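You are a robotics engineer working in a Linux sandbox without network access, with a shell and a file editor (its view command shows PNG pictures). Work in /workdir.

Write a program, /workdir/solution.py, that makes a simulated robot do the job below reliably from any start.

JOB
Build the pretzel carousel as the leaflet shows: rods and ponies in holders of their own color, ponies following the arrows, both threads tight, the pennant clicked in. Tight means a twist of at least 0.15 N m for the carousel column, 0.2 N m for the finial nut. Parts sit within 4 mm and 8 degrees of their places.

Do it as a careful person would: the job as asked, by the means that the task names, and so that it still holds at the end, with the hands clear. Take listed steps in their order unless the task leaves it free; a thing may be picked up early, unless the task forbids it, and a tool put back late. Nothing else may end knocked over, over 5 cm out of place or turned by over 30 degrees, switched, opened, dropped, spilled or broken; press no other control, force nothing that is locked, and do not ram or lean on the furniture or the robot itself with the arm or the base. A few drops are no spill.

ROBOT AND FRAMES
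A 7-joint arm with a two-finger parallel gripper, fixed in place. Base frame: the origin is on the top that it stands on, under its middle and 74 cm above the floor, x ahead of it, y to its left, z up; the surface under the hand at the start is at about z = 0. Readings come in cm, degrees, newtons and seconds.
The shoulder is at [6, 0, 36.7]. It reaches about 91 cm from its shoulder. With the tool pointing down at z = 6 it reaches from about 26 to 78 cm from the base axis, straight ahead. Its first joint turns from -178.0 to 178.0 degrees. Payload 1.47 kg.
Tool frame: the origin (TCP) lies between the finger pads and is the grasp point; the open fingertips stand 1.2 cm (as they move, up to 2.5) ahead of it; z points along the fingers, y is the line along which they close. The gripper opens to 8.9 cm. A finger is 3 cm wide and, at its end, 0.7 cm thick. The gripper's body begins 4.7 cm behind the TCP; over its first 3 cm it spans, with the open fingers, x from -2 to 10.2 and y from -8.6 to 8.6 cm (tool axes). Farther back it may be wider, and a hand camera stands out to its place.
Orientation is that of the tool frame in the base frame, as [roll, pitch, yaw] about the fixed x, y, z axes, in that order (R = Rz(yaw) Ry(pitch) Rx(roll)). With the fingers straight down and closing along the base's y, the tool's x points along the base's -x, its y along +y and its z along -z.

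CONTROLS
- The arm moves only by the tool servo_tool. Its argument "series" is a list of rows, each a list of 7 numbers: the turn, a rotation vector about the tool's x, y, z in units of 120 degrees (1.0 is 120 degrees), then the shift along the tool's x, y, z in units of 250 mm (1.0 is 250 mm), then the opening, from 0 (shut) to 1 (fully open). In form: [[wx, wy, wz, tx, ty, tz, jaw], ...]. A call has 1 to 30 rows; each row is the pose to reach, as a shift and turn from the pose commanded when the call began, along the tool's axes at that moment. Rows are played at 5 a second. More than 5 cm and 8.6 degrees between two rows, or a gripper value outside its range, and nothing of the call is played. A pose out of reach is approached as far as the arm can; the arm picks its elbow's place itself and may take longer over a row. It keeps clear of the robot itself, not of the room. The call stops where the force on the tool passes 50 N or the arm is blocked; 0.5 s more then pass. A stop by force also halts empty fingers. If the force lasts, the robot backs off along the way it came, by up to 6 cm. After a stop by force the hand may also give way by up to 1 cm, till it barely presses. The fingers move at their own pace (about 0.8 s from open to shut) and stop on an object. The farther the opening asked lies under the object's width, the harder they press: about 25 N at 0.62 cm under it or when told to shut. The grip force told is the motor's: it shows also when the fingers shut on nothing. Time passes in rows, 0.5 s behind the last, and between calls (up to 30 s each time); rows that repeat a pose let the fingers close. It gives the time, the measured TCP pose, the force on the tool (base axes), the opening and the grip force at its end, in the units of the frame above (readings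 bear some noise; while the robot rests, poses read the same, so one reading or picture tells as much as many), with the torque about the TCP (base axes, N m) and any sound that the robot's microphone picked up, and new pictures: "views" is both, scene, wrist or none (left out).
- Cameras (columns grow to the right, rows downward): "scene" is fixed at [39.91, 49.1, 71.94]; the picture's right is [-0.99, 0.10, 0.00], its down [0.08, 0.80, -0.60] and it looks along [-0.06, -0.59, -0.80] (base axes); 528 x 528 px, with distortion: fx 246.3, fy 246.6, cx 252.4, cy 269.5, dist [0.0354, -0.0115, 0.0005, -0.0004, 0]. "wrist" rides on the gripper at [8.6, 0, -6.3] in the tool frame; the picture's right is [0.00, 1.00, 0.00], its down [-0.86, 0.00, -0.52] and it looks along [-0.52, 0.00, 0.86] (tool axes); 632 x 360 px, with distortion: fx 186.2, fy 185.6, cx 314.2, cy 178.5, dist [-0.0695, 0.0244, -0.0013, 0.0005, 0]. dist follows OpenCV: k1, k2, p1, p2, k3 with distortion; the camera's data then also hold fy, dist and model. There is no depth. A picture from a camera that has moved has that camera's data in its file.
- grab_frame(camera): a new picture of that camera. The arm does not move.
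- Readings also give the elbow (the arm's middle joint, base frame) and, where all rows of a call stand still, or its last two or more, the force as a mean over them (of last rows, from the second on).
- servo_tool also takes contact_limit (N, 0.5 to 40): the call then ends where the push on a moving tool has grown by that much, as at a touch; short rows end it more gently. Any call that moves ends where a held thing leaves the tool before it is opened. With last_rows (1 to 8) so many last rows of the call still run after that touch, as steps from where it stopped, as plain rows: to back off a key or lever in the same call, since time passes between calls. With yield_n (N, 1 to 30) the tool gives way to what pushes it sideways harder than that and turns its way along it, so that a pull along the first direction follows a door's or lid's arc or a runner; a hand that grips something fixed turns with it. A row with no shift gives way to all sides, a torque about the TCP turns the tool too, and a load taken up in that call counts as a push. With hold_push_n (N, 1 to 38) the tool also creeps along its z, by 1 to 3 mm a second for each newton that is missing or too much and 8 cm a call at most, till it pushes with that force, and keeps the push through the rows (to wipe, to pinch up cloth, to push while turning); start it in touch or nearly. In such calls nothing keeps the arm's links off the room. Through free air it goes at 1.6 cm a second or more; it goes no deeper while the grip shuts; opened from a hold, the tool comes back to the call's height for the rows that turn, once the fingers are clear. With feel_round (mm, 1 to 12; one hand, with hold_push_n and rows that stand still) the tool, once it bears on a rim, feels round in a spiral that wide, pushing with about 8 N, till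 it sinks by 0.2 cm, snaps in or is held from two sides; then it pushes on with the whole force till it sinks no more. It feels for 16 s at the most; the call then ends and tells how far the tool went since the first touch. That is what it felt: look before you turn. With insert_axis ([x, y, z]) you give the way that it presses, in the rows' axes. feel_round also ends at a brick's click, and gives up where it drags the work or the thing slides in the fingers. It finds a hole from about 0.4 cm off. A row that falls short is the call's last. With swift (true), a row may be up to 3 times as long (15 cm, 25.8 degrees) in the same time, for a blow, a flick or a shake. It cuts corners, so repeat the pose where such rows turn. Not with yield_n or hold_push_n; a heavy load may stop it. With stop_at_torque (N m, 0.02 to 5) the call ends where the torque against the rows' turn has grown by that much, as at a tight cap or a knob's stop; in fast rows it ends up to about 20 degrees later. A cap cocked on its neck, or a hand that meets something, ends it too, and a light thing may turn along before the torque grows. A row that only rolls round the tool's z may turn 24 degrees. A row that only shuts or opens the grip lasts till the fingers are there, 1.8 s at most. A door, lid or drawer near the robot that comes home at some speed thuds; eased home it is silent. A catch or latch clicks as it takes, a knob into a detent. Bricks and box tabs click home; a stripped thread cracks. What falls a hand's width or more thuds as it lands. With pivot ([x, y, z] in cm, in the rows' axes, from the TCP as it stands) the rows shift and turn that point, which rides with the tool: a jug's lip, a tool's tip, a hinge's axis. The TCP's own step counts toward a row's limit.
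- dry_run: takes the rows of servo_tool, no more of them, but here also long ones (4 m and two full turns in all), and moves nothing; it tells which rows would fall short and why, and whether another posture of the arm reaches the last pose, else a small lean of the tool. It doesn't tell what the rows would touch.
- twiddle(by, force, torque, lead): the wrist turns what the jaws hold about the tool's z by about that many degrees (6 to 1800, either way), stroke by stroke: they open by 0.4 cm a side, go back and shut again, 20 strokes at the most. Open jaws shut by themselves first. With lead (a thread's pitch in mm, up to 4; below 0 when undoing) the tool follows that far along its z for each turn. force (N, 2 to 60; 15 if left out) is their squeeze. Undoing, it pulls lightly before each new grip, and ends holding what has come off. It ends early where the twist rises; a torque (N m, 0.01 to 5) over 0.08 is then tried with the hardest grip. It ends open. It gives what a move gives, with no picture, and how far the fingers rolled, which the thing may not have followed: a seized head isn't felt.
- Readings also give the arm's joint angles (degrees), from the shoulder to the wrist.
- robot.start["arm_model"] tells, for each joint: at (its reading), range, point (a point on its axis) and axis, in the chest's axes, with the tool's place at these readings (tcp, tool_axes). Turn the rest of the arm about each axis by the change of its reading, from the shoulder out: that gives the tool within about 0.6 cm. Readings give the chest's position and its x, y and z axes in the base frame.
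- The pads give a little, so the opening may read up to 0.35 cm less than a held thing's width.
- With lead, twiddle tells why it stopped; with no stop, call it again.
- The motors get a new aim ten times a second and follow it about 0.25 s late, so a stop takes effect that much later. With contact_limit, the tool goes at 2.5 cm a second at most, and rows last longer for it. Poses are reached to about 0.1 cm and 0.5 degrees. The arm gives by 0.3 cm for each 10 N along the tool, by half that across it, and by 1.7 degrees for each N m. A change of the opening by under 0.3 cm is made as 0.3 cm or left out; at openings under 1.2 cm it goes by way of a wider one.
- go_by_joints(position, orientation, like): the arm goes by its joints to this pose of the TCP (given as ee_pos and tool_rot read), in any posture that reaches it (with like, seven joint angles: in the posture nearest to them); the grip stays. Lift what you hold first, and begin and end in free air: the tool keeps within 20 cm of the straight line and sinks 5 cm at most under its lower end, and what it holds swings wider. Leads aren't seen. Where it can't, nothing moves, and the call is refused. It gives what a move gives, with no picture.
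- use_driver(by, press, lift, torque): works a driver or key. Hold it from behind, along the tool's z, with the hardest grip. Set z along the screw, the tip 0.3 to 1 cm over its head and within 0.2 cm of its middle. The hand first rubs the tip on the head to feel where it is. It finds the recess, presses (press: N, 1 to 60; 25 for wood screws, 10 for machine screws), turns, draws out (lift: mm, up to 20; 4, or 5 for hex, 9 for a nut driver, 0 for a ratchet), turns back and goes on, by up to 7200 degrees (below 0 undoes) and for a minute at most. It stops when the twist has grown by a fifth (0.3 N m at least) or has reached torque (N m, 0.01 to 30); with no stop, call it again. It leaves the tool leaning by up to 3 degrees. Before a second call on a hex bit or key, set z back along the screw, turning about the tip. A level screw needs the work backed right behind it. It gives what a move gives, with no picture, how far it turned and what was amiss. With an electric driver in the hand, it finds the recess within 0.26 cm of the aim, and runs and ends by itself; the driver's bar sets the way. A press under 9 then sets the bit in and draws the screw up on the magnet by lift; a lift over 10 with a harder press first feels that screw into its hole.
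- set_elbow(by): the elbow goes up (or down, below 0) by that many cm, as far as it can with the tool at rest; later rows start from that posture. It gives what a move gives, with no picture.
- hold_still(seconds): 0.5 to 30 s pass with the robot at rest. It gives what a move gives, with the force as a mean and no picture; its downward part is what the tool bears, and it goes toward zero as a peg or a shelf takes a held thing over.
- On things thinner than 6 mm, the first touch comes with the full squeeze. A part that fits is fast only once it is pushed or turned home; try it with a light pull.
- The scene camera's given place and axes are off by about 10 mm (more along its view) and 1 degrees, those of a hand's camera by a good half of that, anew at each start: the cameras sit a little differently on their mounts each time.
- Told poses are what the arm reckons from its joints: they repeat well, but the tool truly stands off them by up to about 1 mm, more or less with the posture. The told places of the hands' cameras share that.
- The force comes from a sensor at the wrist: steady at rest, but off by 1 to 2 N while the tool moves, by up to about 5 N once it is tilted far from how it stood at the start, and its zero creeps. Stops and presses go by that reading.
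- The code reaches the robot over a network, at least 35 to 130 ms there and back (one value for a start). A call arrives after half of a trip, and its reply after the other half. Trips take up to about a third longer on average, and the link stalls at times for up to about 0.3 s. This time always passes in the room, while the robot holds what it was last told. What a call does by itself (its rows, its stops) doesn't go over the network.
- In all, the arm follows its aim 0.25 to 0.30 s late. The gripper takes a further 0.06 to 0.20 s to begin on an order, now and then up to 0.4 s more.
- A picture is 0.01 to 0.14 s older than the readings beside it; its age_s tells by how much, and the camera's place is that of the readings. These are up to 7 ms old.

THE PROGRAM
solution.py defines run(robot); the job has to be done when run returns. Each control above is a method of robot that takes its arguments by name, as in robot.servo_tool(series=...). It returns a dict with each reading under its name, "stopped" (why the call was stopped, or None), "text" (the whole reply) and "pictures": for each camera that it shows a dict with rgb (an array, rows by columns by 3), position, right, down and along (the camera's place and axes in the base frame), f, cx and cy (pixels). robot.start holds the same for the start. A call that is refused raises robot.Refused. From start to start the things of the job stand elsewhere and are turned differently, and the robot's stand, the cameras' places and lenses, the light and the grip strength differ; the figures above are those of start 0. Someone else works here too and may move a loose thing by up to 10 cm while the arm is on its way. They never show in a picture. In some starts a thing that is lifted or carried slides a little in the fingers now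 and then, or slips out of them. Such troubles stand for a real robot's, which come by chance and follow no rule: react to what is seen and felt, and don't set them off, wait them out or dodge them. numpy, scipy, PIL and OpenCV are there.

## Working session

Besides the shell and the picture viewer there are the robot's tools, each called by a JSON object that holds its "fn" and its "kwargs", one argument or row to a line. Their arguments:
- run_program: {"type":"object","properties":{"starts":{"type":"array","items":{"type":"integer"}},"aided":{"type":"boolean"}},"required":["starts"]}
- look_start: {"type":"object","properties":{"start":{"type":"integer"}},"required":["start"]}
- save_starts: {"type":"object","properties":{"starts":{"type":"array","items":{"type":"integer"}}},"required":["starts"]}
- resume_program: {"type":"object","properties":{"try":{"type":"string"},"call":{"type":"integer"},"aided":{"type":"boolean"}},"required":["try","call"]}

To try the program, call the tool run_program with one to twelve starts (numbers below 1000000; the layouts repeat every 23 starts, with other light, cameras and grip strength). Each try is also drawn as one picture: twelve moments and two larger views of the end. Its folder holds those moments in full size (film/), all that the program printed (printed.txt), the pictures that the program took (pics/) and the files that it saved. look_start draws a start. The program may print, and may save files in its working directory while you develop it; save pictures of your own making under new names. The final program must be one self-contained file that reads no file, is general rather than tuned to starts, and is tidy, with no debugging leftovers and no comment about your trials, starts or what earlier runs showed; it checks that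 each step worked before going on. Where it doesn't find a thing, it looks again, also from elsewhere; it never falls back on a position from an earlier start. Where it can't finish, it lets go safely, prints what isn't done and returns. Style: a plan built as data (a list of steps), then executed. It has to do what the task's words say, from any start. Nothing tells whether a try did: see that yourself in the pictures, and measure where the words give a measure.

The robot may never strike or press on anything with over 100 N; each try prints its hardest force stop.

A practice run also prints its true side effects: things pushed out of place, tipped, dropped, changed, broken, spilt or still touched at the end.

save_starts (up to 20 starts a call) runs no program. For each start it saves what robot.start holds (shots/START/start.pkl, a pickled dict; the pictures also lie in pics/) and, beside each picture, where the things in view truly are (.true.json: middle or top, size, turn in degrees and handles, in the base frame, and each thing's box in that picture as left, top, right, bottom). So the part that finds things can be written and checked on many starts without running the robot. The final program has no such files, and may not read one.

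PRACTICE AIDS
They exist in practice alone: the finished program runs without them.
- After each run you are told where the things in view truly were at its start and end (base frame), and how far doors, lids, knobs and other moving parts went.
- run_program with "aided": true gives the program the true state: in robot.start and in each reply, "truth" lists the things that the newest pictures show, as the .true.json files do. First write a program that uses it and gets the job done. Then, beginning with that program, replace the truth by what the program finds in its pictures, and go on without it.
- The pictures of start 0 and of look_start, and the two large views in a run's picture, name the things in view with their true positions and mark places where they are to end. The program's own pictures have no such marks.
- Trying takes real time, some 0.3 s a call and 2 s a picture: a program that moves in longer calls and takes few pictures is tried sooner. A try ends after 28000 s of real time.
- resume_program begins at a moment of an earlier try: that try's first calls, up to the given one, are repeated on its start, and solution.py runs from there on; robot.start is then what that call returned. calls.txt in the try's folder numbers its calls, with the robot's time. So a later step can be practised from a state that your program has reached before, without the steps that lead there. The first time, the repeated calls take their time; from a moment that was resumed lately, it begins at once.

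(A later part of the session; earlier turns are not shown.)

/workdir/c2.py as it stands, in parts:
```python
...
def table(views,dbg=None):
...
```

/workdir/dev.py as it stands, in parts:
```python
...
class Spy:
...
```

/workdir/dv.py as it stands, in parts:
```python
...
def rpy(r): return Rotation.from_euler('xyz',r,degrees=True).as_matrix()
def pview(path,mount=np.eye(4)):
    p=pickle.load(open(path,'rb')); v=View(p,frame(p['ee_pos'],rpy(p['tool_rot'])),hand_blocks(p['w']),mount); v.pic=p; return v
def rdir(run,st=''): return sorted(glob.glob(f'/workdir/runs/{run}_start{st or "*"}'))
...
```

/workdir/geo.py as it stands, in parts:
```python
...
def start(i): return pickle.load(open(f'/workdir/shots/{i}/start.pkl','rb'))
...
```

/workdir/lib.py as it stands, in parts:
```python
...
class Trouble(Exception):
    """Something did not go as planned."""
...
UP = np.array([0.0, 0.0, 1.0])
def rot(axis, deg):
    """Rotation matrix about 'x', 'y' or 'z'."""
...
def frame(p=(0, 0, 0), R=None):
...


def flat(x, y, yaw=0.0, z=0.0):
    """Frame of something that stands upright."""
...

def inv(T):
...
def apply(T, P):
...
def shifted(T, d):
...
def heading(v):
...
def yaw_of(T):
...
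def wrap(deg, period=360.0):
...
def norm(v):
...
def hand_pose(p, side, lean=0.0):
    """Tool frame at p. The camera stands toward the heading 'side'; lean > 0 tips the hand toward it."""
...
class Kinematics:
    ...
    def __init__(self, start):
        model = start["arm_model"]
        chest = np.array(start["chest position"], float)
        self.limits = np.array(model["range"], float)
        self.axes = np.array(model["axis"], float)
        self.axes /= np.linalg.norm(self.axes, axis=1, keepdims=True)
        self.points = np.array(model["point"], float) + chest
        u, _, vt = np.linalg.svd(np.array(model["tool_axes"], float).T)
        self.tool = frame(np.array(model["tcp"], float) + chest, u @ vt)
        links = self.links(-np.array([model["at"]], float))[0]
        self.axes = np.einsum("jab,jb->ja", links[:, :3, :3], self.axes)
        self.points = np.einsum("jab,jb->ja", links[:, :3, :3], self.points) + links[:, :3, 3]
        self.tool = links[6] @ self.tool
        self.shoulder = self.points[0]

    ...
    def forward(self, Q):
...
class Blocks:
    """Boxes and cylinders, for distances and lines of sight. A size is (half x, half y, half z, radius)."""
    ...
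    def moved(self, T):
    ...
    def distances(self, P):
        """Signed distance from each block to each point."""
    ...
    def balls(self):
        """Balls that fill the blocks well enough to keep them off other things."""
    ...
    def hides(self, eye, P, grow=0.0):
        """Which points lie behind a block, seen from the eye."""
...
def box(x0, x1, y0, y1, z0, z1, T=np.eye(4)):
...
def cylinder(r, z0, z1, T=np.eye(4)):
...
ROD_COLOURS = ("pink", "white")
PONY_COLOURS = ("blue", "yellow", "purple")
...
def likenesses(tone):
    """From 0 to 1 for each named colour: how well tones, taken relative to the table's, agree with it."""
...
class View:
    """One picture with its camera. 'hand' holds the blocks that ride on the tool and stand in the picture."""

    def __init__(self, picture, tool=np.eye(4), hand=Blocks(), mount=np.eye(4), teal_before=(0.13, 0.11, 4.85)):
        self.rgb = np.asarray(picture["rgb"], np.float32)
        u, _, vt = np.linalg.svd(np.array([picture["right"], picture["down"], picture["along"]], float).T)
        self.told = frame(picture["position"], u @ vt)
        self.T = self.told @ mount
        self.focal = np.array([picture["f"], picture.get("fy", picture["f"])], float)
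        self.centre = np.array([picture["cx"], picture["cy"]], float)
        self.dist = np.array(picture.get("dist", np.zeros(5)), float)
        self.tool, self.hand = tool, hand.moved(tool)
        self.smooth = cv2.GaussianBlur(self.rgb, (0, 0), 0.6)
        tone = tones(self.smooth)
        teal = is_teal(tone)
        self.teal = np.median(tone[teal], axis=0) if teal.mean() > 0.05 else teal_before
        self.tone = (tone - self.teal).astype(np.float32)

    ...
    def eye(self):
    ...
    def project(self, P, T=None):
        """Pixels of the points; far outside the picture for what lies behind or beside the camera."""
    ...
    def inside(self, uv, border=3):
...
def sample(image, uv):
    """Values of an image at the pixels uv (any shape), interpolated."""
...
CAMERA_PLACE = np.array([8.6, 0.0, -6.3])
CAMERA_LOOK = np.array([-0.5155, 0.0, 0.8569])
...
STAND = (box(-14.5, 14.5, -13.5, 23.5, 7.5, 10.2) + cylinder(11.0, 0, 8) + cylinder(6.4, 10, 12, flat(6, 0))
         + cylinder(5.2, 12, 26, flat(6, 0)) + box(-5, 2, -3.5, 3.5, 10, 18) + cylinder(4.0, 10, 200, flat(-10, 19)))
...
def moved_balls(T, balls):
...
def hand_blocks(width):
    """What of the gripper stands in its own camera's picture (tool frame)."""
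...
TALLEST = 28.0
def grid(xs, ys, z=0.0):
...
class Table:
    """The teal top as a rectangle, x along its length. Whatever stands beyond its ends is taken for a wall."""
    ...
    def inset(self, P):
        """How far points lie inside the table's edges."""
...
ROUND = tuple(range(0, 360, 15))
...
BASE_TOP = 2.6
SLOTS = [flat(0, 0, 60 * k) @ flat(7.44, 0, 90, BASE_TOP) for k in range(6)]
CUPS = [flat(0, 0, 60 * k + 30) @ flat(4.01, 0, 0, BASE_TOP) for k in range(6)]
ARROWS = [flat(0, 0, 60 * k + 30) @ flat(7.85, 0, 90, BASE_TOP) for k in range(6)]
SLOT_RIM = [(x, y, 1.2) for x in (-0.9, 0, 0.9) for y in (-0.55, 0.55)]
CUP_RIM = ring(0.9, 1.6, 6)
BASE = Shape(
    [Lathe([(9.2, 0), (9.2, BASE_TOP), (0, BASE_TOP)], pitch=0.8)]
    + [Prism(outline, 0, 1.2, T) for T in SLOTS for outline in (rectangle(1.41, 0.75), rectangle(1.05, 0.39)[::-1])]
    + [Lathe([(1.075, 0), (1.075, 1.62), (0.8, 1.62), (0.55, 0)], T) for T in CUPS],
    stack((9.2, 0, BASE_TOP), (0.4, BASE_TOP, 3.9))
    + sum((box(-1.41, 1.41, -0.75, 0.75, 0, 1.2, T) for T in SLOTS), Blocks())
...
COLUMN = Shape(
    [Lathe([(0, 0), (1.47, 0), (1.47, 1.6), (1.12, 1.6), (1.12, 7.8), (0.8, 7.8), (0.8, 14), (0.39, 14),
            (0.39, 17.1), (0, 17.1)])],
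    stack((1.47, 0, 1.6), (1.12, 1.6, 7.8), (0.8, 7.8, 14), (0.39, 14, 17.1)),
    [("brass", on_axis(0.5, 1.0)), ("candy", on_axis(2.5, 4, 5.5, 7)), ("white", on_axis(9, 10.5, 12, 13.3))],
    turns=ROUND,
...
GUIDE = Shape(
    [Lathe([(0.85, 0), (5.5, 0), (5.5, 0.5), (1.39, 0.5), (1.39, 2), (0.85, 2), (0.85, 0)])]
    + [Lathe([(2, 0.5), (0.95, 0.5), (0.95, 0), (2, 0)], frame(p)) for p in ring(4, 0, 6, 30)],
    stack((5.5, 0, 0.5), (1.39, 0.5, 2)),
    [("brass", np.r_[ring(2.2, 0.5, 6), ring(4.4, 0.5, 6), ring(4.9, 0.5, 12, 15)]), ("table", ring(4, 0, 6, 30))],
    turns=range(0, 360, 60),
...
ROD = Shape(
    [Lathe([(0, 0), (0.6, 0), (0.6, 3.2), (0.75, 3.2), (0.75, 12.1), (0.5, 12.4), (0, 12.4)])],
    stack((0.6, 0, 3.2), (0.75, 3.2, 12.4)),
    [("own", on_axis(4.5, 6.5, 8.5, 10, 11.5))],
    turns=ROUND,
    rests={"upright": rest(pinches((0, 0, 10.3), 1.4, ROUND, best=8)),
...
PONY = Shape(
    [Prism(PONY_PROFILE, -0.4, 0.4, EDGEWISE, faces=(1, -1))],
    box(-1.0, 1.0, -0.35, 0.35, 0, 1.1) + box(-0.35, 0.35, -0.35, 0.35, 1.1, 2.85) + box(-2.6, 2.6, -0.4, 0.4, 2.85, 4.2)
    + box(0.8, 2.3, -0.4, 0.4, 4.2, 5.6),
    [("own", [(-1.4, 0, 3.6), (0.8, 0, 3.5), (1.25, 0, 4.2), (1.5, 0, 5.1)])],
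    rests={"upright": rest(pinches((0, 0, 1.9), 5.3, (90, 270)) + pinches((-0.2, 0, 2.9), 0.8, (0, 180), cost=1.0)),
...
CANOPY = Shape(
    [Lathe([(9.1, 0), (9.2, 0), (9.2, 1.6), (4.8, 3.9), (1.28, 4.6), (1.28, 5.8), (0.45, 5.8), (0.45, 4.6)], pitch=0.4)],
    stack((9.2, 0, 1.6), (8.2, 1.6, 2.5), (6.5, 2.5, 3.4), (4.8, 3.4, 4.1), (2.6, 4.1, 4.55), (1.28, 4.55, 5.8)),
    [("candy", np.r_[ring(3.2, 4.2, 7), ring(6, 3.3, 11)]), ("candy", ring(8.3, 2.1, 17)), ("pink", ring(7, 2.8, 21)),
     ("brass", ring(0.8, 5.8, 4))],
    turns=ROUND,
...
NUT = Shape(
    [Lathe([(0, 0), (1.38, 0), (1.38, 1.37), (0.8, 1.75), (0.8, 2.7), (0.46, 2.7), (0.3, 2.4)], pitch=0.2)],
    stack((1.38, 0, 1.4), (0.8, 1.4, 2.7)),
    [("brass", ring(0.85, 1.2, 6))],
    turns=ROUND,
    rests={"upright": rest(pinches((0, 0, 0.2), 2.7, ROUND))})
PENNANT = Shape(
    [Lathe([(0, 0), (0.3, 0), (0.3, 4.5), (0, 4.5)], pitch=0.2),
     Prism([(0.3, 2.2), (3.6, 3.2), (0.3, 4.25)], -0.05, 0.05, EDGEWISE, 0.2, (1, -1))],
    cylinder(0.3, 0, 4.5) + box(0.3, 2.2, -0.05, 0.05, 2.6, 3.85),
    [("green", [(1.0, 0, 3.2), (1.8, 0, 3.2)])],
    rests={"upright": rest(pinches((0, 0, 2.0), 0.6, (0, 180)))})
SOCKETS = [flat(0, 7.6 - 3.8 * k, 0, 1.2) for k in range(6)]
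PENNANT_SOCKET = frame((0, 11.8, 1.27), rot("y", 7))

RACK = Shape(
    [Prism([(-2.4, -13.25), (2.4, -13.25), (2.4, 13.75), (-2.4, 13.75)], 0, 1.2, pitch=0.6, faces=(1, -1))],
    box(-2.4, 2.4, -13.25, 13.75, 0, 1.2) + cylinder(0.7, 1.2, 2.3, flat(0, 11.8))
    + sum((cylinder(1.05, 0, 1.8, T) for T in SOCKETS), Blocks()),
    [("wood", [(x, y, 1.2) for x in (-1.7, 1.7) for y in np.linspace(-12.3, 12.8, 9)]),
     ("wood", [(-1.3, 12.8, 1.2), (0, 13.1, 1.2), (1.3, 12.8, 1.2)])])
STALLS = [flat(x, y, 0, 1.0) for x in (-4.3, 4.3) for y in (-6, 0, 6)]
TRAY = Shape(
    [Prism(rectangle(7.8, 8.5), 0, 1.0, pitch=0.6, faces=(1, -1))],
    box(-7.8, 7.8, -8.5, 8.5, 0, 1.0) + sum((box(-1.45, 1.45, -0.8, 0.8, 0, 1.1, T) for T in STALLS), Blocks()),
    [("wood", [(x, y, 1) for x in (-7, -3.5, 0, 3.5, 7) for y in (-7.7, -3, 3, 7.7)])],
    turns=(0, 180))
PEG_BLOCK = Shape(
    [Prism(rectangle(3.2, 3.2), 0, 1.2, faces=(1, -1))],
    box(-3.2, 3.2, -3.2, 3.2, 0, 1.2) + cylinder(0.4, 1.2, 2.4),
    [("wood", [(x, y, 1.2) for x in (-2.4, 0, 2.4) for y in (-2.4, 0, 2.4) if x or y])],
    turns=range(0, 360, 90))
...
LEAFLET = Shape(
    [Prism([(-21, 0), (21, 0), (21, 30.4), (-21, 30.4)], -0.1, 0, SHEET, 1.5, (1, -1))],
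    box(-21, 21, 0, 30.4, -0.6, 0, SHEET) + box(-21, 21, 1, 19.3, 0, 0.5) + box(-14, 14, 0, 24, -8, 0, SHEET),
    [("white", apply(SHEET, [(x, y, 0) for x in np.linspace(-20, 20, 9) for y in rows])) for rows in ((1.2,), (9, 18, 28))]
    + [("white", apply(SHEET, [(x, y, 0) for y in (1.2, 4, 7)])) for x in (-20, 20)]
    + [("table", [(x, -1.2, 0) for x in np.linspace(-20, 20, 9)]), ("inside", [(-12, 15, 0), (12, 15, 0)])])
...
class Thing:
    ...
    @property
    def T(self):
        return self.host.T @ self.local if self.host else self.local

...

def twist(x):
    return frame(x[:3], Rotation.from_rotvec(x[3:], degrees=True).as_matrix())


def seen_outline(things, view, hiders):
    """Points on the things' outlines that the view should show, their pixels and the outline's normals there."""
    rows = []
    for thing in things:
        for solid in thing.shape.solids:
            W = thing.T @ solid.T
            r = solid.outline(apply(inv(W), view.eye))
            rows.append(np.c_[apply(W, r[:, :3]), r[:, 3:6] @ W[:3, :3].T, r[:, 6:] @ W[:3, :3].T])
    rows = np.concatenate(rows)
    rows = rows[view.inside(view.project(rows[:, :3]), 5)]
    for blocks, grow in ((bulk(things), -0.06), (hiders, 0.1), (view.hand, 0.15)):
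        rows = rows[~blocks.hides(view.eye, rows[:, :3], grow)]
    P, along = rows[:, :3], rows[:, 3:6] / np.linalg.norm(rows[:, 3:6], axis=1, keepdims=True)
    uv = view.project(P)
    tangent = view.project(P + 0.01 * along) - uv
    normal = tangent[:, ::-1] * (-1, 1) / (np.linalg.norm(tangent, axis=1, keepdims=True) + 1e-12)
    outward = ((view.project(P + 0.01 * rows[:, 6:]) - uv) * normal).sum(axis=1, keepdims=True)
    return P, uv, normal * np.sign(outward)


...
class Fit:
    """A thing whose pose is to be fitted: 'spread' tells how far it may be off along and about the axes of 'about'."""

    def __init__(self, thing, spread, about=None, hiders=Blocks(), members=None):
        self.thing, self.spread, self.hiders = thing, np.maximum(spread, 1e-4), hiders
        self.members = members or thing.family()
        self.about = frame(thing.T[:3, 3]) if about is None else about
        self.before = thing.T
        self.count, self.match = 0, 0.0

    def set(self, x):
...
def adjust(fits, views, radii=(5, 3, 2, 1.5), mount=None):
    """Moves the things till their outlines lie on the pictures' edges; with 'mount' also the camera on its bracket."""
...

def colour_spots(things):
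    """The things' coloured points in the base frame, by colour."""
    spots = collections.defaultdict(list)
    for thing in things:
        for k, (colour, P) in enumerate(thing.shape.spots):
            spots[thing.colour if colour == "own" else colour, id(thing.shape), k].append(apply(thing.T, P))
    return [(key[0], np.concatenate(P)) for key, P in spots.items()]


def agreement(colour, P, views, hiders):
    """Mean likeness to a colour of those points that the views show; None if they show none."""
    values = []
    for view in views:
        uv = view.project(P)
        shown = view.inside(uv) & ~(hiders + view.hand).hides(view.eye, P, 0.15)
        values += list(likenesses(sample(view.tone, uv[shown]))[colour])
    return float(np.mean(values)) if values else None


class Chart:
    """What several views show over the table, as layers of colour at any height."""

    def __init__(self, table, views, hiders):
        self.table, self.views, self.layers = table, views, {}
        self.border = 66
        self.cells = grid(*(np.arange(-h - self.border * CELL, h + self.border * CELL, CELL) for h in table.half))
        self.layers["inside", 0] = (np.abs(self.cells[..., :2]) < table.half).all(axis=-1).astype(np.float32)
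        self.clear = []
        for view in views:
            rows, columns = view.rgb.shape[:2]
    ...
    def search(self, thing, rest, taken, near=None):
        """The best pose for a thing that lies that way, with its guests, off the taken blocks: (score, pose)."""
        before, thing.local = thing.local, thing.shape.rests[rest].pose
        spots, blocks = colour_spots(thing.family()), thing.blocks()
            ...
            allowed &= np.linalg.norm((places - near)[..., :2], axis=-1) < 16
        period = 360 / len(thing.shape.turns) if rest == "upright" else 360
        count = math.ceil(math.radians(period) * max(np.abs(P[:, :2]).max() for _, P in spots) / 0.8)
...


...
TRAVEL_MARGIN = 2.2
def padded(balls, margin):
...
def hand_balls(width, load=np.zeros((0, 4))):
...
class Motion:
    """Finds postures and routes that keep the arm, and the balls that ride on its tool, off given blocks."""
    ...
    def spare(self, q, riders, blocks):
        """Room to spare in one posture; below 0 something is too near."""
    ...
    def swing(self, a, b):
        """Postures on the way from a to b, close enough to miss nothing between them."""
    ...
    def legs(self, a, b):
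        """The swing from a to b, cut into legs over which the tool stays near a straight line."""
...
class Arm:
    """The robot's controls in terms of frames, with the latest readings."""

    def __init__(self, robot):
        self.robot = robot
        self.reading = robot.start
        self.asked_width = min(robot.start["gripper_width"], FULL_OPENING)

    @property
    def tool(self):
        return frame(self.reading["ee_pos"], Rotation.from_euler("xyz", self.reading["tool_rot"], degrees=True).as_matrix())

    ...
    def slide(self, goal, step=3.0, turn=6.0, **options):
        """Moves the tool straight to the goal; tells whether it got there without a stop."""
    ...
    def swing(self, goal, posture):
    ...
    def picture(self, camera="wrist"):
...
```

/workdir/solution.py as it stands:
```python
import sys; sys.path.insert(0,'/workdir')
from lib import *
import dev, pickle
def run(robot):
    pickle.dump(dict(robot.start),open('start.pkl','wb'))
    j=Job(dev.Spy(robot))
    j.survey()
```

```bash
cd /workdir && for r in 018 019; do echo == $r; cat runs/${r}_*/solution.py | tail -16 | cut -c1-220;  cut -c1-200 runs/${r}_*/log.txt | tail -24; done 2>/dev/null; cat xl.py | head -40 | cut -c1-200
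```

```text
== 018
    a=A(robot); a.jaw=5/8.9
    g=shifted(corner_pose((0,0,4.75),0,-30,2.6),(-0.3,0,0))
    G=flat(73.69,31.01,24)@g
    a.go(shifted(G,(0,0,22))); a.move(shifted(G,(0,0,4)),jaw=4.5/8.9); a.snap('c0'); a.move(G,contact_limit=5); a.call('hold_still',seconds=0.5); a.grip(0)
    a.by((0,0,3),step=1); a.call('hold_still',seconds=0.5); tr(a,'canopy'); a.by((0,0,19)); a.snap('c1')
    def at(z): return flat(47.08+0.1,1.24+0.1,0,z)@g
    a.go(at(22)); a.move(at(17.5),contact_limit=3,tag='IN'); a.snap('c2'); tr(a,'canopy')
    a.move(at(10),step=0.5,contact_limit=3,tag='IN'); tr(a,'canopy'); a.snap('c3')
    a.call('servo_tool','feel',series=[[0,0,0,0,0,0,0]]*3,hold_push_n=5,feel_round=3,insert_axis=[float(x) for x in a.R.T@-UP],views='none'); tr(a,'canopy'); a.snap('c4')
    a.grip(4.5); a.by((0,0,10)); tr(a,'canopy'); a.snap('c5')
    g=hand_pose((0,0,0.2+tip_reach(2.76)),0)
    G=flat(54.6,31.37,30)@g
    a.go(shifted(G,(0,0,22))); a.move(shifted(G,(0,0,4))); a.snap('n0'); a.move(G,contact_limit=5); a.grip(0); a.by((0,0,22)); a.snap('n1')
    def at(z): return flat(47.08+0.1,1.24,0,z)@g
    a.go(at(23)); a.move(at(20.5)); a.snap('n2'); a.move(at(17),step=0.3,contact_limit=3,tag='IN'); a.snap('n3')
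    a.call('twiddle',by=1800,force=15,torque=0.25,lead=1.25); tr(a,'car'); tr(a,'canopy')
servo IN t 348.6 [46.99, 1.44, 25.17] [179.9, -30.0, 0.1] F [-0.2, 0.1, -0.5] T [0.0, 0.01, -0.01] w 2.57 27.8 q [1, -18, 0, 162, -6, 6, 7]
   TRUTH striped canopy [47.4, 1.5, 20.5] 24.0 0 [17.6, 23.4]
servo IN t 350.3 [46.97, 1.42, 23.7] [179.9, -29.9, 0.1] F [0.4, -0.2, 0.5] T [0.0, 0.1, 0.0] w 2.57 28.0 q [0, -15, 2, 163, -7, 2, 8]
    ['stopped in row 5: TOUCH']
   TRUTH striped canopy [47.3, 1.5, 19.0] 24.0 1 [15.8, 22.2]
servo feel t 357.1 [46.72, 1.31, 20.63] [179.9, -30.3, 0.2] F [-0.3, -0.4, 1.1] T [0.02, 0.0, 0.0] w 2.57 28.2 q [-9, -8, 9, 165, -9, -7, 9]
    ['the tool went since the first touch: [-0.33, -0.14, -3.08]', 'stopped in row 3: it sank and bears again, or is held from two sides']
   TRUTH striped canopy [47.1, 1.3, 15.9] 24.0 1 [12.8, 19.0]
servo grip t 358.4 [46.72, 1.31, 20.62] [179.9, -30.2, 0.2] F [-0.1, -0.1, 0.1] T [0.02, 0.01, 0.0] w 4.51 0.0 q [-9, -8, 9, 165, -9, -7, 9]
servo  t 359.8 [46.71, 1.27, 30.63] [179.9, -30.3, 0.2] F [0.0, -0.2, 0.3] T [0.04, 0.03, 0.02] w 4.51 0.1 q [4, -28, -2, 159, -6, 18, 6]
   TRUTH striped canopy [47.1, 1.3, 15.9] 24.0 0 [13.0, 18.8]
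go_by  like [33. 25.  0. 97.  0. 58.  3.] t 362.7 [54.65, 31.28, 24.68] [-179.9, 0.2, 29.9] F [0.1, -0.7, -0.2] T [0.11, 0.01, 0.0] w 4.51 0.0 q [32, 25, 1, 97, 0, 58, 3]
servo  t 365.2 [54.65, 31.46, 6.63] [-179.9, -0.1, 29.9] F [0.0, -0.1, -0.2] T [0.04, 0.01, 0.0] w 4.51 0.0 q [32, 43, 1, 101, -1, 36, 4]
servo  t 367.7 [54.52, 31.34, 2.72] [-179.9, -0.1, 29.9] F [0.2, -0.4, 0.0] T [0.08, 0.03, 0.0] w 4.51 0.1 q [32, 48, 1, 100, -2, 32, 4]
servo grip t 369.1 [54.51, 31.37, 2.7] [179.7, 0.0, 30.4] F [0.1, 0.1, 0.1] T [0.0, 0.03, 0.0] w 2.69 27.6 q [32, 48, 1, 99, -2, 32, 4]
servo  t 371.1 [54.51, 31.3, 24.73] [179.7, 0.0, 30.4] F [-0.1, -0.2, -0.6] T [0.04, -0.01, -0.01] w 2.69 27.7 q [31, 25, 2, 98, -1, 58, 4]
go_by  like [  2.  -6.   0. 136.   0.  50.   2.] t 373.4 [47.22, 1.36, 25.74] [-179.9, 0.1, 0.1] F [0.2, -0.1, -1.1] T [0.04, 0.04, 0.0] w 2.69 27.8 q [2, -6, 0, 135, 0, 50, 2]
servo  t 375.2 [47.2, 1.14, 23.16] [179.8, -0.2, -0.4] F [-0.2, -0.3, -0.7] T [0.06, -0.03, 0.0] w 2.69 28.0 q [2, -3, 0, 138, 0, 46, 2]
servo IN t 376.8 [47.07, 1.14, 22.35] [179.8, -0.2, 0.2] F [-0.4, 0.4, 0.3] T [0.06, 0.03, 0.0] w 2.69 27.6 q [2, -2, 0, 138, 0, 44, 2]
    ['stopped in row 5: TOUCH']
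twidd  t 439.2 [47.17, 1.19, 21.85] [179.7, 0.2, -150.7] F [0.3, 0.0, -0.1] T [0.02, 0.03, 0.01] w 4.15 0.1 q [-1, -2, 3, 138, 1, 43, 152]
    ['fingers rolled: 1050.0', 'strokes: 7']
   TRUTH carousel base [47.2, 1.2, 2.1] -136.0 0 [0.0, 4.2]
   TRUTH striped canopy [47.1, 1.2, 15.9] 24.0 0 [13.0, 18.8]
== 019
    a=A(robot); a.jaw=4.15/8.9
    for k in range(3):
        a.call('twiddle',by=1000,force=15,torque=0.25,lead=1.4); tr(a,'base')
        if a.last['stopped']: break
    a.jaw=3.7/8.9
    a.move(hand_pose(a.p,30),turn=20)
    a.grip(0)
    for k in range(1,9):
        a.move(a.T@frame(R=rot('z',3)),turn=1.6,hold=2)
    tr(a,'base')
    a.grip(4.5); a.by((0,0,6)); a.snap('n4')
    G=hand_pose((22.95,3.54,4.5),40.3,30)
    a.go(shifted(G,(0,0,22))); a.move(shifted(G,(0,0,6))); a.snap('p0')
    a.move(shifted(hand_pose((22.95,3.54,4.5),0,30),(0,0,8))); a.snap('p1')
    a.move(shifted(hand_pose((22.95,3.54,4.5),-45,30),(0,0,12))); a.snap('p2')
    a.move(shifted(G,(0,0,6)))
twidd  t 499.8 [47.14, 1.22, 21.44] [-179.3, 0.4, -150.8] F [-0.4, -0.5, 0.0] T [0.09, -0.07, 0.0] w 4.15 0.1 q [-2, -2, 3, 139, 0, 42, 153]
    ['fingers rolled: 900.0', 'strokes: 6']
   TRUTH carousel base [47.2, 1.2, 2.1] -136.0 0 [0.0, 4.2]
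twidd  t 534.9 [47.11, 1.26, 21.31] [-179.7, -0.7, -66.4] F [-0.4, 0.0, -0.2] T [0.01, -0.06, 0.0] w 4.15 0.0 q [0, -1, 2, 139, -1, 42, 69]
    ['fingers rolled: 309.0', 'strokes: 4', 'stopped: the twist at the wrist rose to the torque asked for']
   TRUTH carousel base [47.2, 1.2, 2.1] -136.0 0 [0.0, 4.2]
servo  t 536.7 [47.09, 1.27, 21.29] [179.8, 0.1, 30.0] F [0.1, -0.6, 0.0] T [0.09, 0.01, 0.0] w 3.65 0.0 q [1, -1, 1, 139, 0, 42, -28]
servo grip t 537.9 [47.13, 1.21, 21.31] [179.7, 0.1, 29.9] F [1.4, -2.7, 0.0] T [0.06, 0.0, -0.03] w 2.76 27.4 q [1, -1, 1, 139, 0, 42, -28]
servo  t 539.3 [47.17, 1.23, 21.31] [179.8, -0.1, 27.0] F [2.2, -2.6, 0.3] T [0.03, 0.01, 0.03] w 2.76 28.0 q [1, -1, 1, 139, 0, 42, -25]
servo  t 540.7 [47.15, 1.22, 21.31] [179.7, -0.2, 24.0] F [1.2, -3.4, -0.2] T [0.04, -0.01, 0.16] w 2.71 27.8 q [1, -1, 1, 139, 0, 42, -22]
servo  t 542.1 [47.18, 1.23, 21.32] [179.8, 0.1, 21.1] F [1.4, -3.8, 0.2] T [0.11, -0.06, 0.24] w 2.71 28.7 q [1, -1, 1, 138, 0, 42, -19]
servo  t 543.5 [47.16, 1.23, 21.31] [179.8, 0.0, 18.5] F [1.4, -3.7, -0.1] T [0.04, -0.03, 0.23] w 2.71 28.2 q [1, -1, 1, 139, 0, 42, -16]
servo  t 544.9 [47.11, 1.22, 21.32] [180.0, 0.0, 15.4] F [1.0, -2.1, -0.1] T [0.01, 0.0, 0.38] w 2.71 27.9 q [0, -1, 1, 139, 0, 42, -14]
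servo  t 546.3 [47.13, 1.23, 21.31] [179.9, 0.0, 12.3] F [0.6, -1.9, 0.4] T [0.12, -0.03, 0.28] w 2.76 28.4 q [0, -1, 1, 139, 0, 42, -10]
servo  t 547.7 [47.16, 1.23, 21.31] [179.8, -0.1, 9.6] F [0.6, -1.9, 0.0] T [0.09, -0.02, 0.29] w 2.76 28.1 q [0, -1, 1, 139, 0, 42, -8]
servo  t 549.1 [47.13, 1.23, 21.31] [179.7, -0.2, 6.4] F [2.7, -3.0, 0.2] T [0.06, -0.05, 0.23] w 2.81 27.6 q [0, -1, 1, 139, 0, 42, -4]
   TRUTH carousel base [47.0, 1.2, 2.1] -137.0 0 [0.0, 4.2]
servo grip t 550.1 [47.11, 1.31, 21.33] [-179.8, -0.2, 5.9] F [-0.1, -0.2, 0.1] T [0.05, -0.03, 0.0] w 4.51 0.1 q [0, -1, 1, 139, 0, 42, -4]
servo  t 551.3 [47.1, 1.34, 27.32] [-179.9, 0.0, 5.9] F [-0.1, -0.7, 0.3] T [0.12, -0.03, 0.0] w 4.51 0.0 q [0, -7, 1, 134, 0, 53, -4]
go_by  like [ 23. -31.   0. 155.  -8.  85. -14.] t 552.8 [22.89, 3.51, 26.53] [179.7, 29.8, 40.1] F [0.2, 0.2, 0.0] T [-0.02, 0.03, 0.0] w 4.51 0.1 q [23, -31, 1, 156, -8, 84, -14]
servo  t 554.5 [22.91, 3.58, 10.53] [-179.5, 30.3, 40.5] F [0.1, 0.2, 0.4] T [0.01, -0.02, 0.01] w 4.51 0.3 q [21, -1, 1, 164, -12, 47, -8]
servo  t 556.6 [23.03, 3.52, 12.49] [-179.9, 29.7, 0.4] F [-0.1, -0.2, 0.1] T [0.04, -0.02, -0.01] w 4.51 0.1 q [14, -5, -6, 163, 4, 52, 4]
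servo  t 558.6 [22.86, 3.57, 16.43] [-179.9, 30.1, -45.3] F [-0.2, -0.2, 0.0] T [0.04, -0.03, -0.02] w 4.51 0.1 q [3, -22, -13, 168, 16, 58, 26]
servo  t 561.7 [22.94, 3.55, 10.53] [179.9, 30.0, 40.4] F [0.3, 0.1, -0.1] T [-0.01, 0.04, 0.01] w 4.51 0.1 q [20, -1, 2, 164, -13, 47, -8]
import sys; sys.path.insert(0,'/workdir')
import pickle
from lib import *
def P(*a):
    with open('log.txt','a') as f: print(*a,file=f)
def rpy(r): return Rotation.from_euler('xyz',r,degrees=True).as_matrix()
SKIP=('time','ee_pos','tool_rot','contact_force','torque','gripper_width','gripper_force','joint angles','elbow','chest position','chest axes',"joints allow a turn about the tool's z of",'stops so far
class A:
    def __init__(s,robot):
        import geo
        s.r=robot; s.last=robot.start; s.jaw=min(1,s.last['gripper_width']/8.9); s.K=Kinematics(robot.start if 'arm_model' in robot.start else geo.start(0))
    @property
    def p(s): return np.array(s.last['ee_pos'])
    @property
    def R(s): return rpy(s.last['tool_rot'])
    @property
    def T(s): return frame(s.p,s.R)
    def call(s,name,tag='',**k):
        l=s.last=getattr(s.r,name)(**k)
        P(name[:5],tag,'t',l['time'],l['ee_pos'],l['tool_rot'],'F',l['contact_force'],'T',l['torque'],'w',l['gripper_width'],l['gripper_force'],'q',[round(x) for x in l['joint angles']])
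        t=[x for x in s.last['text'].split('\n') if x.split(':')[0] not in SKIP]
        if t: P('   ',[x.replace('the force on the tool changed by as much as was asked','TOUCH').split('; the commanded')[0] for x in t])
        return s.last
    def move(s,T,jaw=None,step=4.,hold=1,views='none',tag='',turn=8.,**k):
        if jaw is not None: s.jaw=jaw
        while True:
            D=inv(s.T)@T; d=D[:3,3]; w=Rotation.from_matrix(D[:3,:3]).as_rotvec(degrees=True)
            n=int(max(1,np.ceil(np.linalg.norm(d)/step),np.ceil(np.linalg.norm(w)/turn)))
            m=min(n,30-hold)
            rows=[[*(w*i/n/120),*(d*i/n/25),s.jaw] for i in range(1,m+1)]
            rows+=[rows[-1]]*hold
            s.call('servo_tool',tag,series=[[float(x) for x in r] for r in rows],views=views if m==n else 'none',**k)
            if m==n or s.last['stopped']: return s.last
    def by(s,d,**k): return s.move(shifted(s.T,d),**k)
    def go(s,T,roll=0,tag=''):
        Q,ok=s.K.solve([T],roll)
        if not ok[0]: P('IK FAIL',T[:3,3])
        try:
            return s.call('go_by_joints',tag+' like %s'%np.round(Q[0]),position=[float(x) for x in T[:3,3]],orientation=[float(x) for x in Rotation.from_matrix(T[:3,:3]).as_euler('xyz',degrees=True)],
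        except s.r.Refused as e: P('REFUSED',e,Q)
```

```bash
cd /workdir && python - <<'EOF'
import re
def sub(path, a, b, n=1):
    s=open(path).read(); assert a in s,(path,a); open(path,'w').write(s.replace(a,b,n))
# View: the load is kept apart from the gripper
sub('src/c_view.py','''    """One picture with its camera. 'hand' holds the blocks that ride on the tool and stand in the picture."""

    def __init__(self, picture, tool=np.eye(4), hand=Blocks(), mount=np.eye(4), teal_before=(0.13, 0.11, 4.85)):''',
'''    """One picture with its camera, and the blocks of the gripper and its load that stand in it."""

    def __init__(self, picture, mount=np.eye(4), gripper=Blocks(), load=Blocks(), teal_before=(0.13, 0.11, 4.85)):''')
sub('src/c_view.py','self.tool, self.hand = tool, hand.moved(tool)','self.gripper, self.hand = gripper, gripper + load')
sub('dv.py',"View(p,frame(p['ee_pos'],rpy(p['tool_rot'])),hand_blocks(p['w']),mount); v.pic=p","View(p,mount,hand_blocks(p['w']).moved(frame(p['ee_pos'],rpy(p['tool_rot'])))); v.pic=p")
s=open('src/g_fit.py').read()
i=s.index('def twist(x)')
head='''# ---------------------------------------------------------------- things and where they sit

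# A place for an upright thing: 'turns' are the yaws that fit as well, 'lift' is how far above it the thing is free,
# 'depth' how far it goes in below the last rim that could hold it up, 'spins' whether the hand turns round there.
Seat = collections.namedtuple("Seat", "host pose turns lift depth spins", defaults=(ROUND, 1.0, 1.2, False))


class Thing:
    """Something on the table. Its pose is kept relative to its host, so it follows whatever it stands in."""

    def __init__(self, name, shape, colour=None):
        self.name, self.shape, self.colour = name, shape, colour
        self.host, self.local, self.seat, self.guests, self.marks = None, np.eye(4), None, [], []
        self.rest = next(iter(shape.rests))

    def __str__(self):
        return f"{self.colour} {self.name}" if self.colour else self.name

    @property
    def T(self):
        return self.host.T @ self.local if self.host else self.local

    @property
    def held(self):
        return self.host.held if isinstance(self.host, Thing) else self.host is not None

    def put(self, local, host=None, rest="upright", seat=None):
        if self.host:
            self.host.guests.remove(self)
        if host:
            host.guests.append(self)
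        self.host, self.local, self.rest, self.seat = host, local, rest, seat
        return self

    def settle(self, seat, turn=0.0):
        return self.put(seat.pose @ flat(0, 0, turn), seat.host, seat=seat)

    def root(self):
        return self.host.root() if isinstance(self.host, Thing) else self

    def family(self):
        return [self] + [member for guest in self.guests for member in guest.family()]

    def blocks(self):
        return self.shape.blocks.moved(self.T)


def bulk(things):
    return sum((thing.blocks() for thing in things), Blocks())


def seat_pose(seat, turn=0.0):
    return (seat.host.T if seat.host else np.eye(4)) @ seat.pose @ flat(0, 0, turn)


class Scene:
    """The table and the things on it, as last seen."""

    def __init__(self, table):
        self.table, self.things, self.explored = table, [], False

    def others(self, things=()):
        return [thing for thing in self.things if thing not in things and not thing.held]

    def obstacles(self, without=()):
        return self.table.room + self.table.top + (bulk(self.others(without)) if self.explored else self.table.unexplored)

    def spots(self, thing, shoulder):
        """Seats on the bare table: roomy ones at a handy distance from the arm first."""
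        P = apply(self.table.T, grid(*(np.arange(-h, h, 2.0) for h in self.table.half)).reshape(-1, 3))
        size = (np.linalg.norm(thing.shape.balls[:, :2], axis=1) + thing.shape.balls[:, 3]).max()
        blocks = self.table.room + bulk(self.others(thing.family()))
        foot, middle, head = (blocks.distances(P + z * UP).min(axis=0) for z in (1, 8, 20))
        foot = np.minimum(foot, middle) - size
        cost = (((np.linalg.norm((P - shoulder)[:, :2], axis=1) - 46) / 14) ** 2 + 4 * np.maximum(0, 1 - head / 26)
                + 1.5 * np.maximum(0, 1 - foot / 8) + np.linalg.norm(P - thing.T[:3, 3], axis=1) / 50)
        cost[(foot < 1.5) | (self.table.inset(P) < size + 3)] = np.inf
        while np.isfinite(cost.min()):
            p = P[np.argmin(cost)]
            cost[np.linalg.norm(P - p, axis=1) < 8] = np.inf
            yield Seat(None, flat(p[0], p[1], yaw_of(thing.T)))


# ---------------------------------------------------------------- fitting outlines to pictures

'''
s=head+s[i:]
s=s.replace("(view.hand, 0.15)):","(view.gripper if things[0].held else view.hand, 0.15)):")
s=s.replace('''    def __init__(self, thing, spread, about=None, hiders=Blocks(), members=None):
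        self.thing, self.spread, self.hiders = thing, np.maximum(spread, 1e-4), hiders
        self.members = members or thing.family()
''','''    def __init__(self, thing, scene, spread, about=None):
        self.thing, self.spread = thing, np.maximum(spread, 1e-4)
        self.members = [member for member in thing.family() if norm((member.T - thing.T)[:2, 3]) < 0.5]
        self.hiders = STAND + bulk(scene.others(self.members))
''')
open('src/g_fit.py','w').write(s)
s=open('src/h_search.py').read()
a=s.index('def colour_spots'); b=s.index('class Chart')
s=s[:a]+'''def colour_spots(things):
    """The things' coloured points that show from above, in groups of one colour (base frame)."""
    spots = collections.defaultdict(list)
    for thing in things:
        cover = bulk(other for other in things if other is not thing)
        for k, (colour, P) in enumerate(thing.shape.spots + thing.marks):
            P = apply(thing.T, P)
            shown = ~cover.hides(thing.T[:3, 3] + 500 * UP, P + 0.3 * UP)
            if shown.any():
                spots[thing.colour if colour == "own" else colour, thing.name, k].append(P[shown])
    return [(key[0], np.concatenate(P)) for key, P in spots.items()]


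def tones_at(P, views, hiders):
    """The tones of those points that the views show."""
    seen = []
    for view in views:
        uv = view.project(P)
        seen.append(sample(view.tone, uv[view.inside(uv) & ~(hiders + view.hand).hides(view.eye, P, 0.1)]))
    return np.concatenate(seen)


def agreement(colour, P, views, hiders):
    """Mean likeness of points to a colour; the less the views show of them, the nearer to a half."""
    likeness = likenesses(tones_at(P, views, hiders))[colour]
    return (likeness.sum() + 0.25) / (len(likeness) + 0.5)


'''+s[b:]
s=s.replace('''period = 360 / len(thing.shape.turns) if rest == "upright" else 360''','''period = 360 if rest != "upright" or thing.marks or thing.guests else 360 / len(thing.shape.turns)''')
open('src/h_search.py','w').write(s)
sub('src/j_arm.py','''    """The robot's controls in terms of frames, with the latest readings."""

    def __init__(self, robot):
        self.robot = robot
        self.reading = robot.start
''','''    """The robot's controls in terms of frames, with the latest readings. It is the host of what it holds."""

    def __init__(self, robot):
        self.robot, self.reading, self.guests, self.clicks = robot, robot.start, [], 0
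''')
s=open('src/j_arm.py').read().replace('def tool(self)','def T(self)').replace('self.tool','self.T'); open('src/j_arm.py','w').write(s)
EOF
rm src/k_job.py
cat > src/k_mover.py <<'EOF'
# ---------------------------------------------------------------- travel

CRUISE = 15.0


class Mover:
    """Takes the hand and its load through free air, over all loose things where it can."""

    def __init__(self, arm, motion, scene):
        self.arm, self.motion, self.scene = arm, motion, scene

    def riders(self):
        loads = [moved_balls(load.local, load.shape.balls) for load in self.arm.guests]
        return np.concatenate([hand_balls(round(self.arm.width, 1))] + loads)

    def fits(self, posture):
        return self.motion.spare(posture, padded(self.riders(), TRAVEL_MARGIN), self.scene.obstacles()) > 0.3

    def go(self, goal, posture):
        """Tells whether there was a way."""
        here, riders, blocks = self.arm.joints, self.riders(), self.scene.obstacles()
        lowest = min((apply(T, riders[:, :3])[:, 2] - riders[:, 3]).min() for T in (self.arm.T, goal))
        floor = box(-200, 200, -200, 200, -1, min(CRUISE, lowest) - TRAVEL_MARGIN)
        route = self.motion.route(here, posture, riders, blocks + floor) or self.motion.route(here, posture, riders, blocks)
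        if route is None:
            return False
        stops = [q for a, b in zip([here] + route, route) for q in self.motion.legs(a, b)]
        for q in stops[:-1]:
            self.arm.swing(self.motion.kin.forward(q)[0], q)
        self.arm.swing(goal, posture)
        return True


EOF
cat > src/l_eyes.py <<'EOF'
# ---------------------------------------------------------------- looking and finding

ON_THE_TABLE = (1, 1, 0, 0, 0, 5)
PONY_HEAD = [(1.3, 0, 4.9), (1.6, 0, 5.3), (2.0, 0, 5.0), (1.0, 0, 4.8)]
ARROW_BARBS = [(0.2, -0.32, 0), (0.2, 0.32, 0), (0.35, -0.25, 0), (0.35, 0.25, 0)]


class Eyes:
    """Takes pictures with the hand's camera and keeps the scene in step with them."""

    def __init__(self, mover):
        self.mover, self.arm, self.motion, self.scene = mover, mover.arm, mover.motion, mover.scene
        self.mount = np.eye(4)

    def look(self):
        return View(self.arm.picture(), self.mount, hand_blocks(self.arm.width).moved(self.arm.T), bulk(self.arm.guests))

    def views_of(self, target, distance, side=None, lean=-31):
        """A picture of a point from a free place near the wished one, in a list that is empty where there is none."""
        load = bulk(self.arm.guests).moved(inv(self.arm.T))
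        aims = [CAMERA_PLACE + distance * (CAMERA_LOOK + (0, aside, 0)) / math.hypot(1, aside) for aside in (0, 0.9, -0.9)]
        aims = aims[1:] if load.hides(CAMERA_PLACE, np.array(aims[:1]), 0.2)[0] else aims[:1]
        choices = list(itertools.product(range(0, 360, 20), (-60, -45, -31, -15, 0, 15), aims))
        goals = [hand_pose(target, s, t) @ frame(-aim) for s, t, aim in choices]
        options = [(0.5 * strain + abs(t - lean) / 15 + norm(q - self.arm.joints) / 80
                    + (0 if side is None else abs(wrap(s - side)) / 15), goal, q)
                   for (s, t, _), goal, postures in zip(choices, goals, self.motion.postures(goals))
                   for strain, q in postures]
        hiders = STAND + bulk(thing for thing in self.scene.others() if thing.shape is LEAFLET)
        free = ((goal, q) for _, goal, q in sorted(options, key=lambda option: option[0])
                if not hiders.hides(apply(goal, CAMERA_PLACE), target[None])[0] and self.mover.fits(q))
        return [self.look()] if any(self.mover.go(*place) for place in itertools.islice(free, 4)) else []

    def survey(self, columns, rows, distance):
        """Pictures that together cover the table."""
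        shoulder = self.motion.kin.shoulder * (1, 1, 0)
        spots = [apply(self.scene.table.T, (x, y, 0)) - shoulder for x in columns for y in rows]
        spots = [shoulder + d * np.clip(norm(d), 28, 68) / norm(d) for d in spots]
        views = []
        while spots:
            spots.sort(key=lambda spot: -norm(spot - self.arm.T[:3, 3]))
            views += self.views_of(spots.pop(), distance)
        return views

    def chart(self, views):
        return Chart(self.scene.table, views, STAND + bulk(t for t in self.scene.others() if t.shape is LEAFLET))

    def find(self, thing, chart, rests, near=None, calibrate=False):
        """Puts a thing where the chart's views show it best; tells how convincing that is, from 0 to 1."""
        taken = cylinder(11, 0, 8) + bulk(self.scene.others(thing.family()))
        thing.put(thing.T)
        score, pose, rest = max((chart.search(thing, rest, taken, near) + (rest,) for rest in rests), key=lambda r: r[0])
        if pose is None:
            return 0.0
        fit = Fit(thing.put(pose, rest=rest), self.scene, ON_THE_TABLE)
        mount = adjust([fit], chart.views, (9, 7, 4, 2.5, 1.5), self.mount if calibrate else None)
        self.mount = mount if calibrate else self.mount
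        return min(score, 1.15 * fit.match)

    def take_stock(self, kit):
        """Finds every thing of the kit, looking again from other places while one is missing."""
        self.arm.slide(shifted(self.arm.T, max(0, TALLEST + 8 - self.arm.T[2, 3]) * UP))
        views = []
        for columns, rows, distance in (((-33, 0, 33), (-15, 15), 46), ((-45, -15, 15, 45), (-25, 0, 25), 50)):
            views += self.survey(columns, rows, distance)
            self.scene.table, self.scene.things, missing = Table(views), [], []
            chart = self.chart(views)
            for thing in kit.loose:
                if self.find(thing, chart, [thing.rest], calibrate=thing is kit.base) < 0.5:
                    missing.append(thing)
                    continue
                self.scene.things += thing.family()
                chart = self.chart(views) if thing is kit.leaflet else chart
            if not missing:
                break
        if set(missing) - {kit.peg_block}:
            raise Trouble("not found: " + ", ".join(map(str, missing)))
        self.scene.explored = True
        return views

    def study(self, kit, views):
        """Looks closely at the holders, so as to settle the camera's mount, all colours and all directions."""
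        shoulder, close = self.motion.kin.shoulder, []
        for turn in (0, 40):
            wishes = [(kit.base, (0, 0, BASE_TOP), 26, heading(kit.base.T[:3, 3] - shoulder) + s, -10) for s in (-120, -40, 40, 120)]
            wishes += [(kit.tray, (0, 0, 4), 27, yaw_of(kit.tray.T) + s, 10) for s in (-90, 90)]
            wishes += [(kit.rack, (0, 11.8, 4), 20, yaw_of(kit.rack.T) + 90, 0)]
            for thing, point, distance, side, lean in wishes:
                close += self.views_of(apply(thing.T, point), distance, side + turn, lean)
            self.mount = adjust([Fit(thing, self.scene, ON_THE_TABLE) for thing in (kit.base, kit.guide, kit.canopy)],
                                views + close, (4, 2.5, 1.5, 1.5), self.mount)
            adjust([Fit(thing, self.scene, ON_THE_TABLE) for thing in self.scene.things if not thing.host], views + close)
            if self.read_colours(kit, views + close) & self.read_directions(kit, close):
                return
        raise Trouble("the colours or directions of the parts can't be made out")

    def read_colours(self, kit, views):
        """Names the colours of parts and holders; tells whether there is a holder for each part."""
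        def colour_of(thing, P, colours):
            hiders = STAND + bulk(self.scene.others([thing]))
            return max(colours, key=lambda colour: agreement(colour, apply(thing.T, P), views, hiders))

        for part, colours in [(rod, ROD_COLOURS) for rod in kit.rods] + [(pony, PONY_COLOURS) for pony in kit.ponies]:
            part.colour = colour_of(part, part.shape.spots[0][1], colours)
        rims = [(apply(T, CUP_RIM), ROD_COLOURS) for T in CUPS] + [(apply(T, SLOT_RIM), PONY_COLOURS) for T in SLOTS]
        kit.base.marks = [(colour_of(kit.base, P, colours), P) for P, colours in rims]
        return sorted(part.colour for part in kit.rods + kit.ponies) == sorted(colour for colour, _ in kit.base.marks)

    def read_directions(self, kit, views):
        """Makes out which way the arrows, the ponies and the pennant point; tells whether all of it was plain."""
        half_turn = flat(0, 0, 180)
        lightness = [tones_at(np.concatenate([apply(kit.base.T @ T @ turn, ARROW_BARBS) for T in ARROWS]), views, STAND)[:, 2]
                     for turn in (np.eye(4), half_turn)]
        margins = [np.mean(lightness[0]) - np.mean(lightness[1])]
        kit.ride = 0 if margins[0] > 0 else 180
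        for pony in kit.ponies:
            hiders = STAND + bulk(self.scene.others([pony]))
            ahead, behind = (agreement(pony.colour, apply(T, PONY_HEAD), views, hiders) for T in (pony.T, pony.T @ half_turn))
            pony.local = pony.local if ahead > behind else pony.local @ half_turn
            margins.append(ahead - behind)
        pennant = kit.pennant
        hiders = STAND + bulk(self.scene.others([pennant, kit.rack]))
        flags = {yaw: agreement("green", apply(seat_pose(pennant.seat, yaw) @ PENNANT_SAG, pennant.shape.spots[0][1]), views, hiders)
                 for yaw in range(0, 360, 10)}
        yaw = max(flags, key=flags.get)
        pennant.local = pennant.seat.pose @ flat(0, 0, yaw) @ PENNANT_SAG
        print("directions", np.round(margins, 2), yaw, {k: round(v, 2) for k, v in flags.items() if v > 0.3})
        return min(np.abs(margins)) > 0.08


EOF
cat > src/p_kit.py <<'EOF'
# ---------------------------------------------------------------- the kit and the plan

class Kit:
    """The things of the job, each in its holder. 'ride' is 0 where the arrows run counter-clockwise, else 180."""

    def __init__(self):
        self.base, self.column, self.guide = Thing("base", BASE), Thing("column", COLUMN), Thing("rod guide", GUIDE)
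        self.canopy, self.nut = Thing("canopy", CANOPY), Thing("finial nut", NUT)
        self.rack, self.tray = Thing("rod rack", RACK), Thing("pony tray", TRAY)
        self.leaflet, self.peg_block = Thing("leaflet", LEAFLET), Thing("peg block", PEG_BLOCK)
        self.sockets = [Seat(self.rack, T, ROUND, 2.6, 1.8) for T in SOCKETS]
        self.stalls = [Seat(self.tray, T, (0, 180), 1.9, 1.1) for T in STALLS]
        self.rods = [Thing("rod", ROD, "candy").settle(seat) for seat in self.sockets]
        self.ponies = [Thing("pony", PONY, "paint").settle(seat) for seat in self.stalls]
        self.pennant = Thing("pennant", PENNANT).settle(Seat(self.rack, PENNANT_SOCKET, ROUND, 1.8, 1.0))
        self.loose = [self.base, self.leaflet, self.canopy, self.rack, self.tray, self.guide, self.peg_block,
                      self.column, self.nut]
        self.ride = 0


EOF
python - <<'EOF'
def sub(path, a, b, n=1):
    s=open(path).read(); assert a in s,(path,a); open(path,'w').write(s.replace(a,b,n))
sub('/workdir/src/f_shapes.py','PENNANT_SOCKET = frame((0, 11.8, 1.27), rot("y", 7))','PENNANT_SOCKET = flat(0, 11.8, 0, 1.27)\nPENNANT_SAG = frame(R=rot("y", 7))')
sub('/workdir/src/h_search.py','''            shown = ~cover.hides(thing.T[:3, 3] + 500 * UP, P + 0.3 * UP)
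            if shown.any():''','''            shown = ~cover.hides(thing.T[:3, 3] + 500 * UP, P + 0.3 * UP)
            if shown.any() and colour != "green":''')
EOF
sh mk.sh
cat > solution.py <<'EOF'
import sys; sys.path.insert(0,'/workdir')
from lib import *
import dev, pickle
def run(robot):
    pickle.dump(dict(robot.start),open('start.pkl','wb'))
    r=dev.Spy(robot)
    scene=Scene(Table([View(p) for p in r.start["pictures"].values()]))
    eyes=Eyes(Mover(Arm(r),Motion(r.start),scene)); kit=Kit()
    views=eyes.take_stock(kit)
    try: eyes.study(kit,views)
    finally:
        pickle.dump(dict(things=[(t.name,t.colour,t.T) for t in scene.things],mount=eyes.mount,table=(scene.table.T,scene.table.half),marks=kit.base.marks),open('scene.pkl','wb'))
EOF
python - <<'EOF'
import sys; sys.path.insert(0,'/workdir')
from dv import *
d=rdir('024',20)[0]; V=[pview(f) for f in sorted(glob.glob(d+'/p0*.pkl'))[:6]]
st=pickle.load(open(d+'/start.pkl','rb'))
class R: start=st
scene=Scene(Table(V)); eyes=Eyes(Mover(Arm(R),Motion(st),scene)); kit=Kit()
eyes.arm.slide=lambda *a:0; eyes.survey=lambda *a:V
t0=time.time(); v=eyes.take_stock(kit); print(time.time()-t0,len(v))
eyes.views_of=lambda *a:V[:1] ; print(eyes.read_colours(kit,V), eyes.read_directions(kit,V)); print([str(t) for t in scene.things],[m[0] for m in kit.base.marks])
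EOF
```

```text
4.157768249511719 6
directions [0.15 0.51 0.02 0.65 0.55 0.17 0.76] 180 {160: np.float32(0.37), 170: np.float32(0.55), 180: np.float32(0.57), 190: np.float32(0.32)}
True False
['base', 'leaflet', 'canopy', 'rod rack', 'pink rod', 'pink rod', 'pink rod', 'white rod', 'white rod', 'white rod', 'pennant', 'pony tray', 'blue pony', 'yellow pony', 'purple pony', 'blue pony', 'yellow pony', 'purple pony', 'rod guide', 'peg block', 'column', 'finial nut'] ['pink', 'white', 'pink', 'white', 'pink', 'white', 'yellow', 'purple', 'blue', 'yellow', 'purple', 'blue']
```

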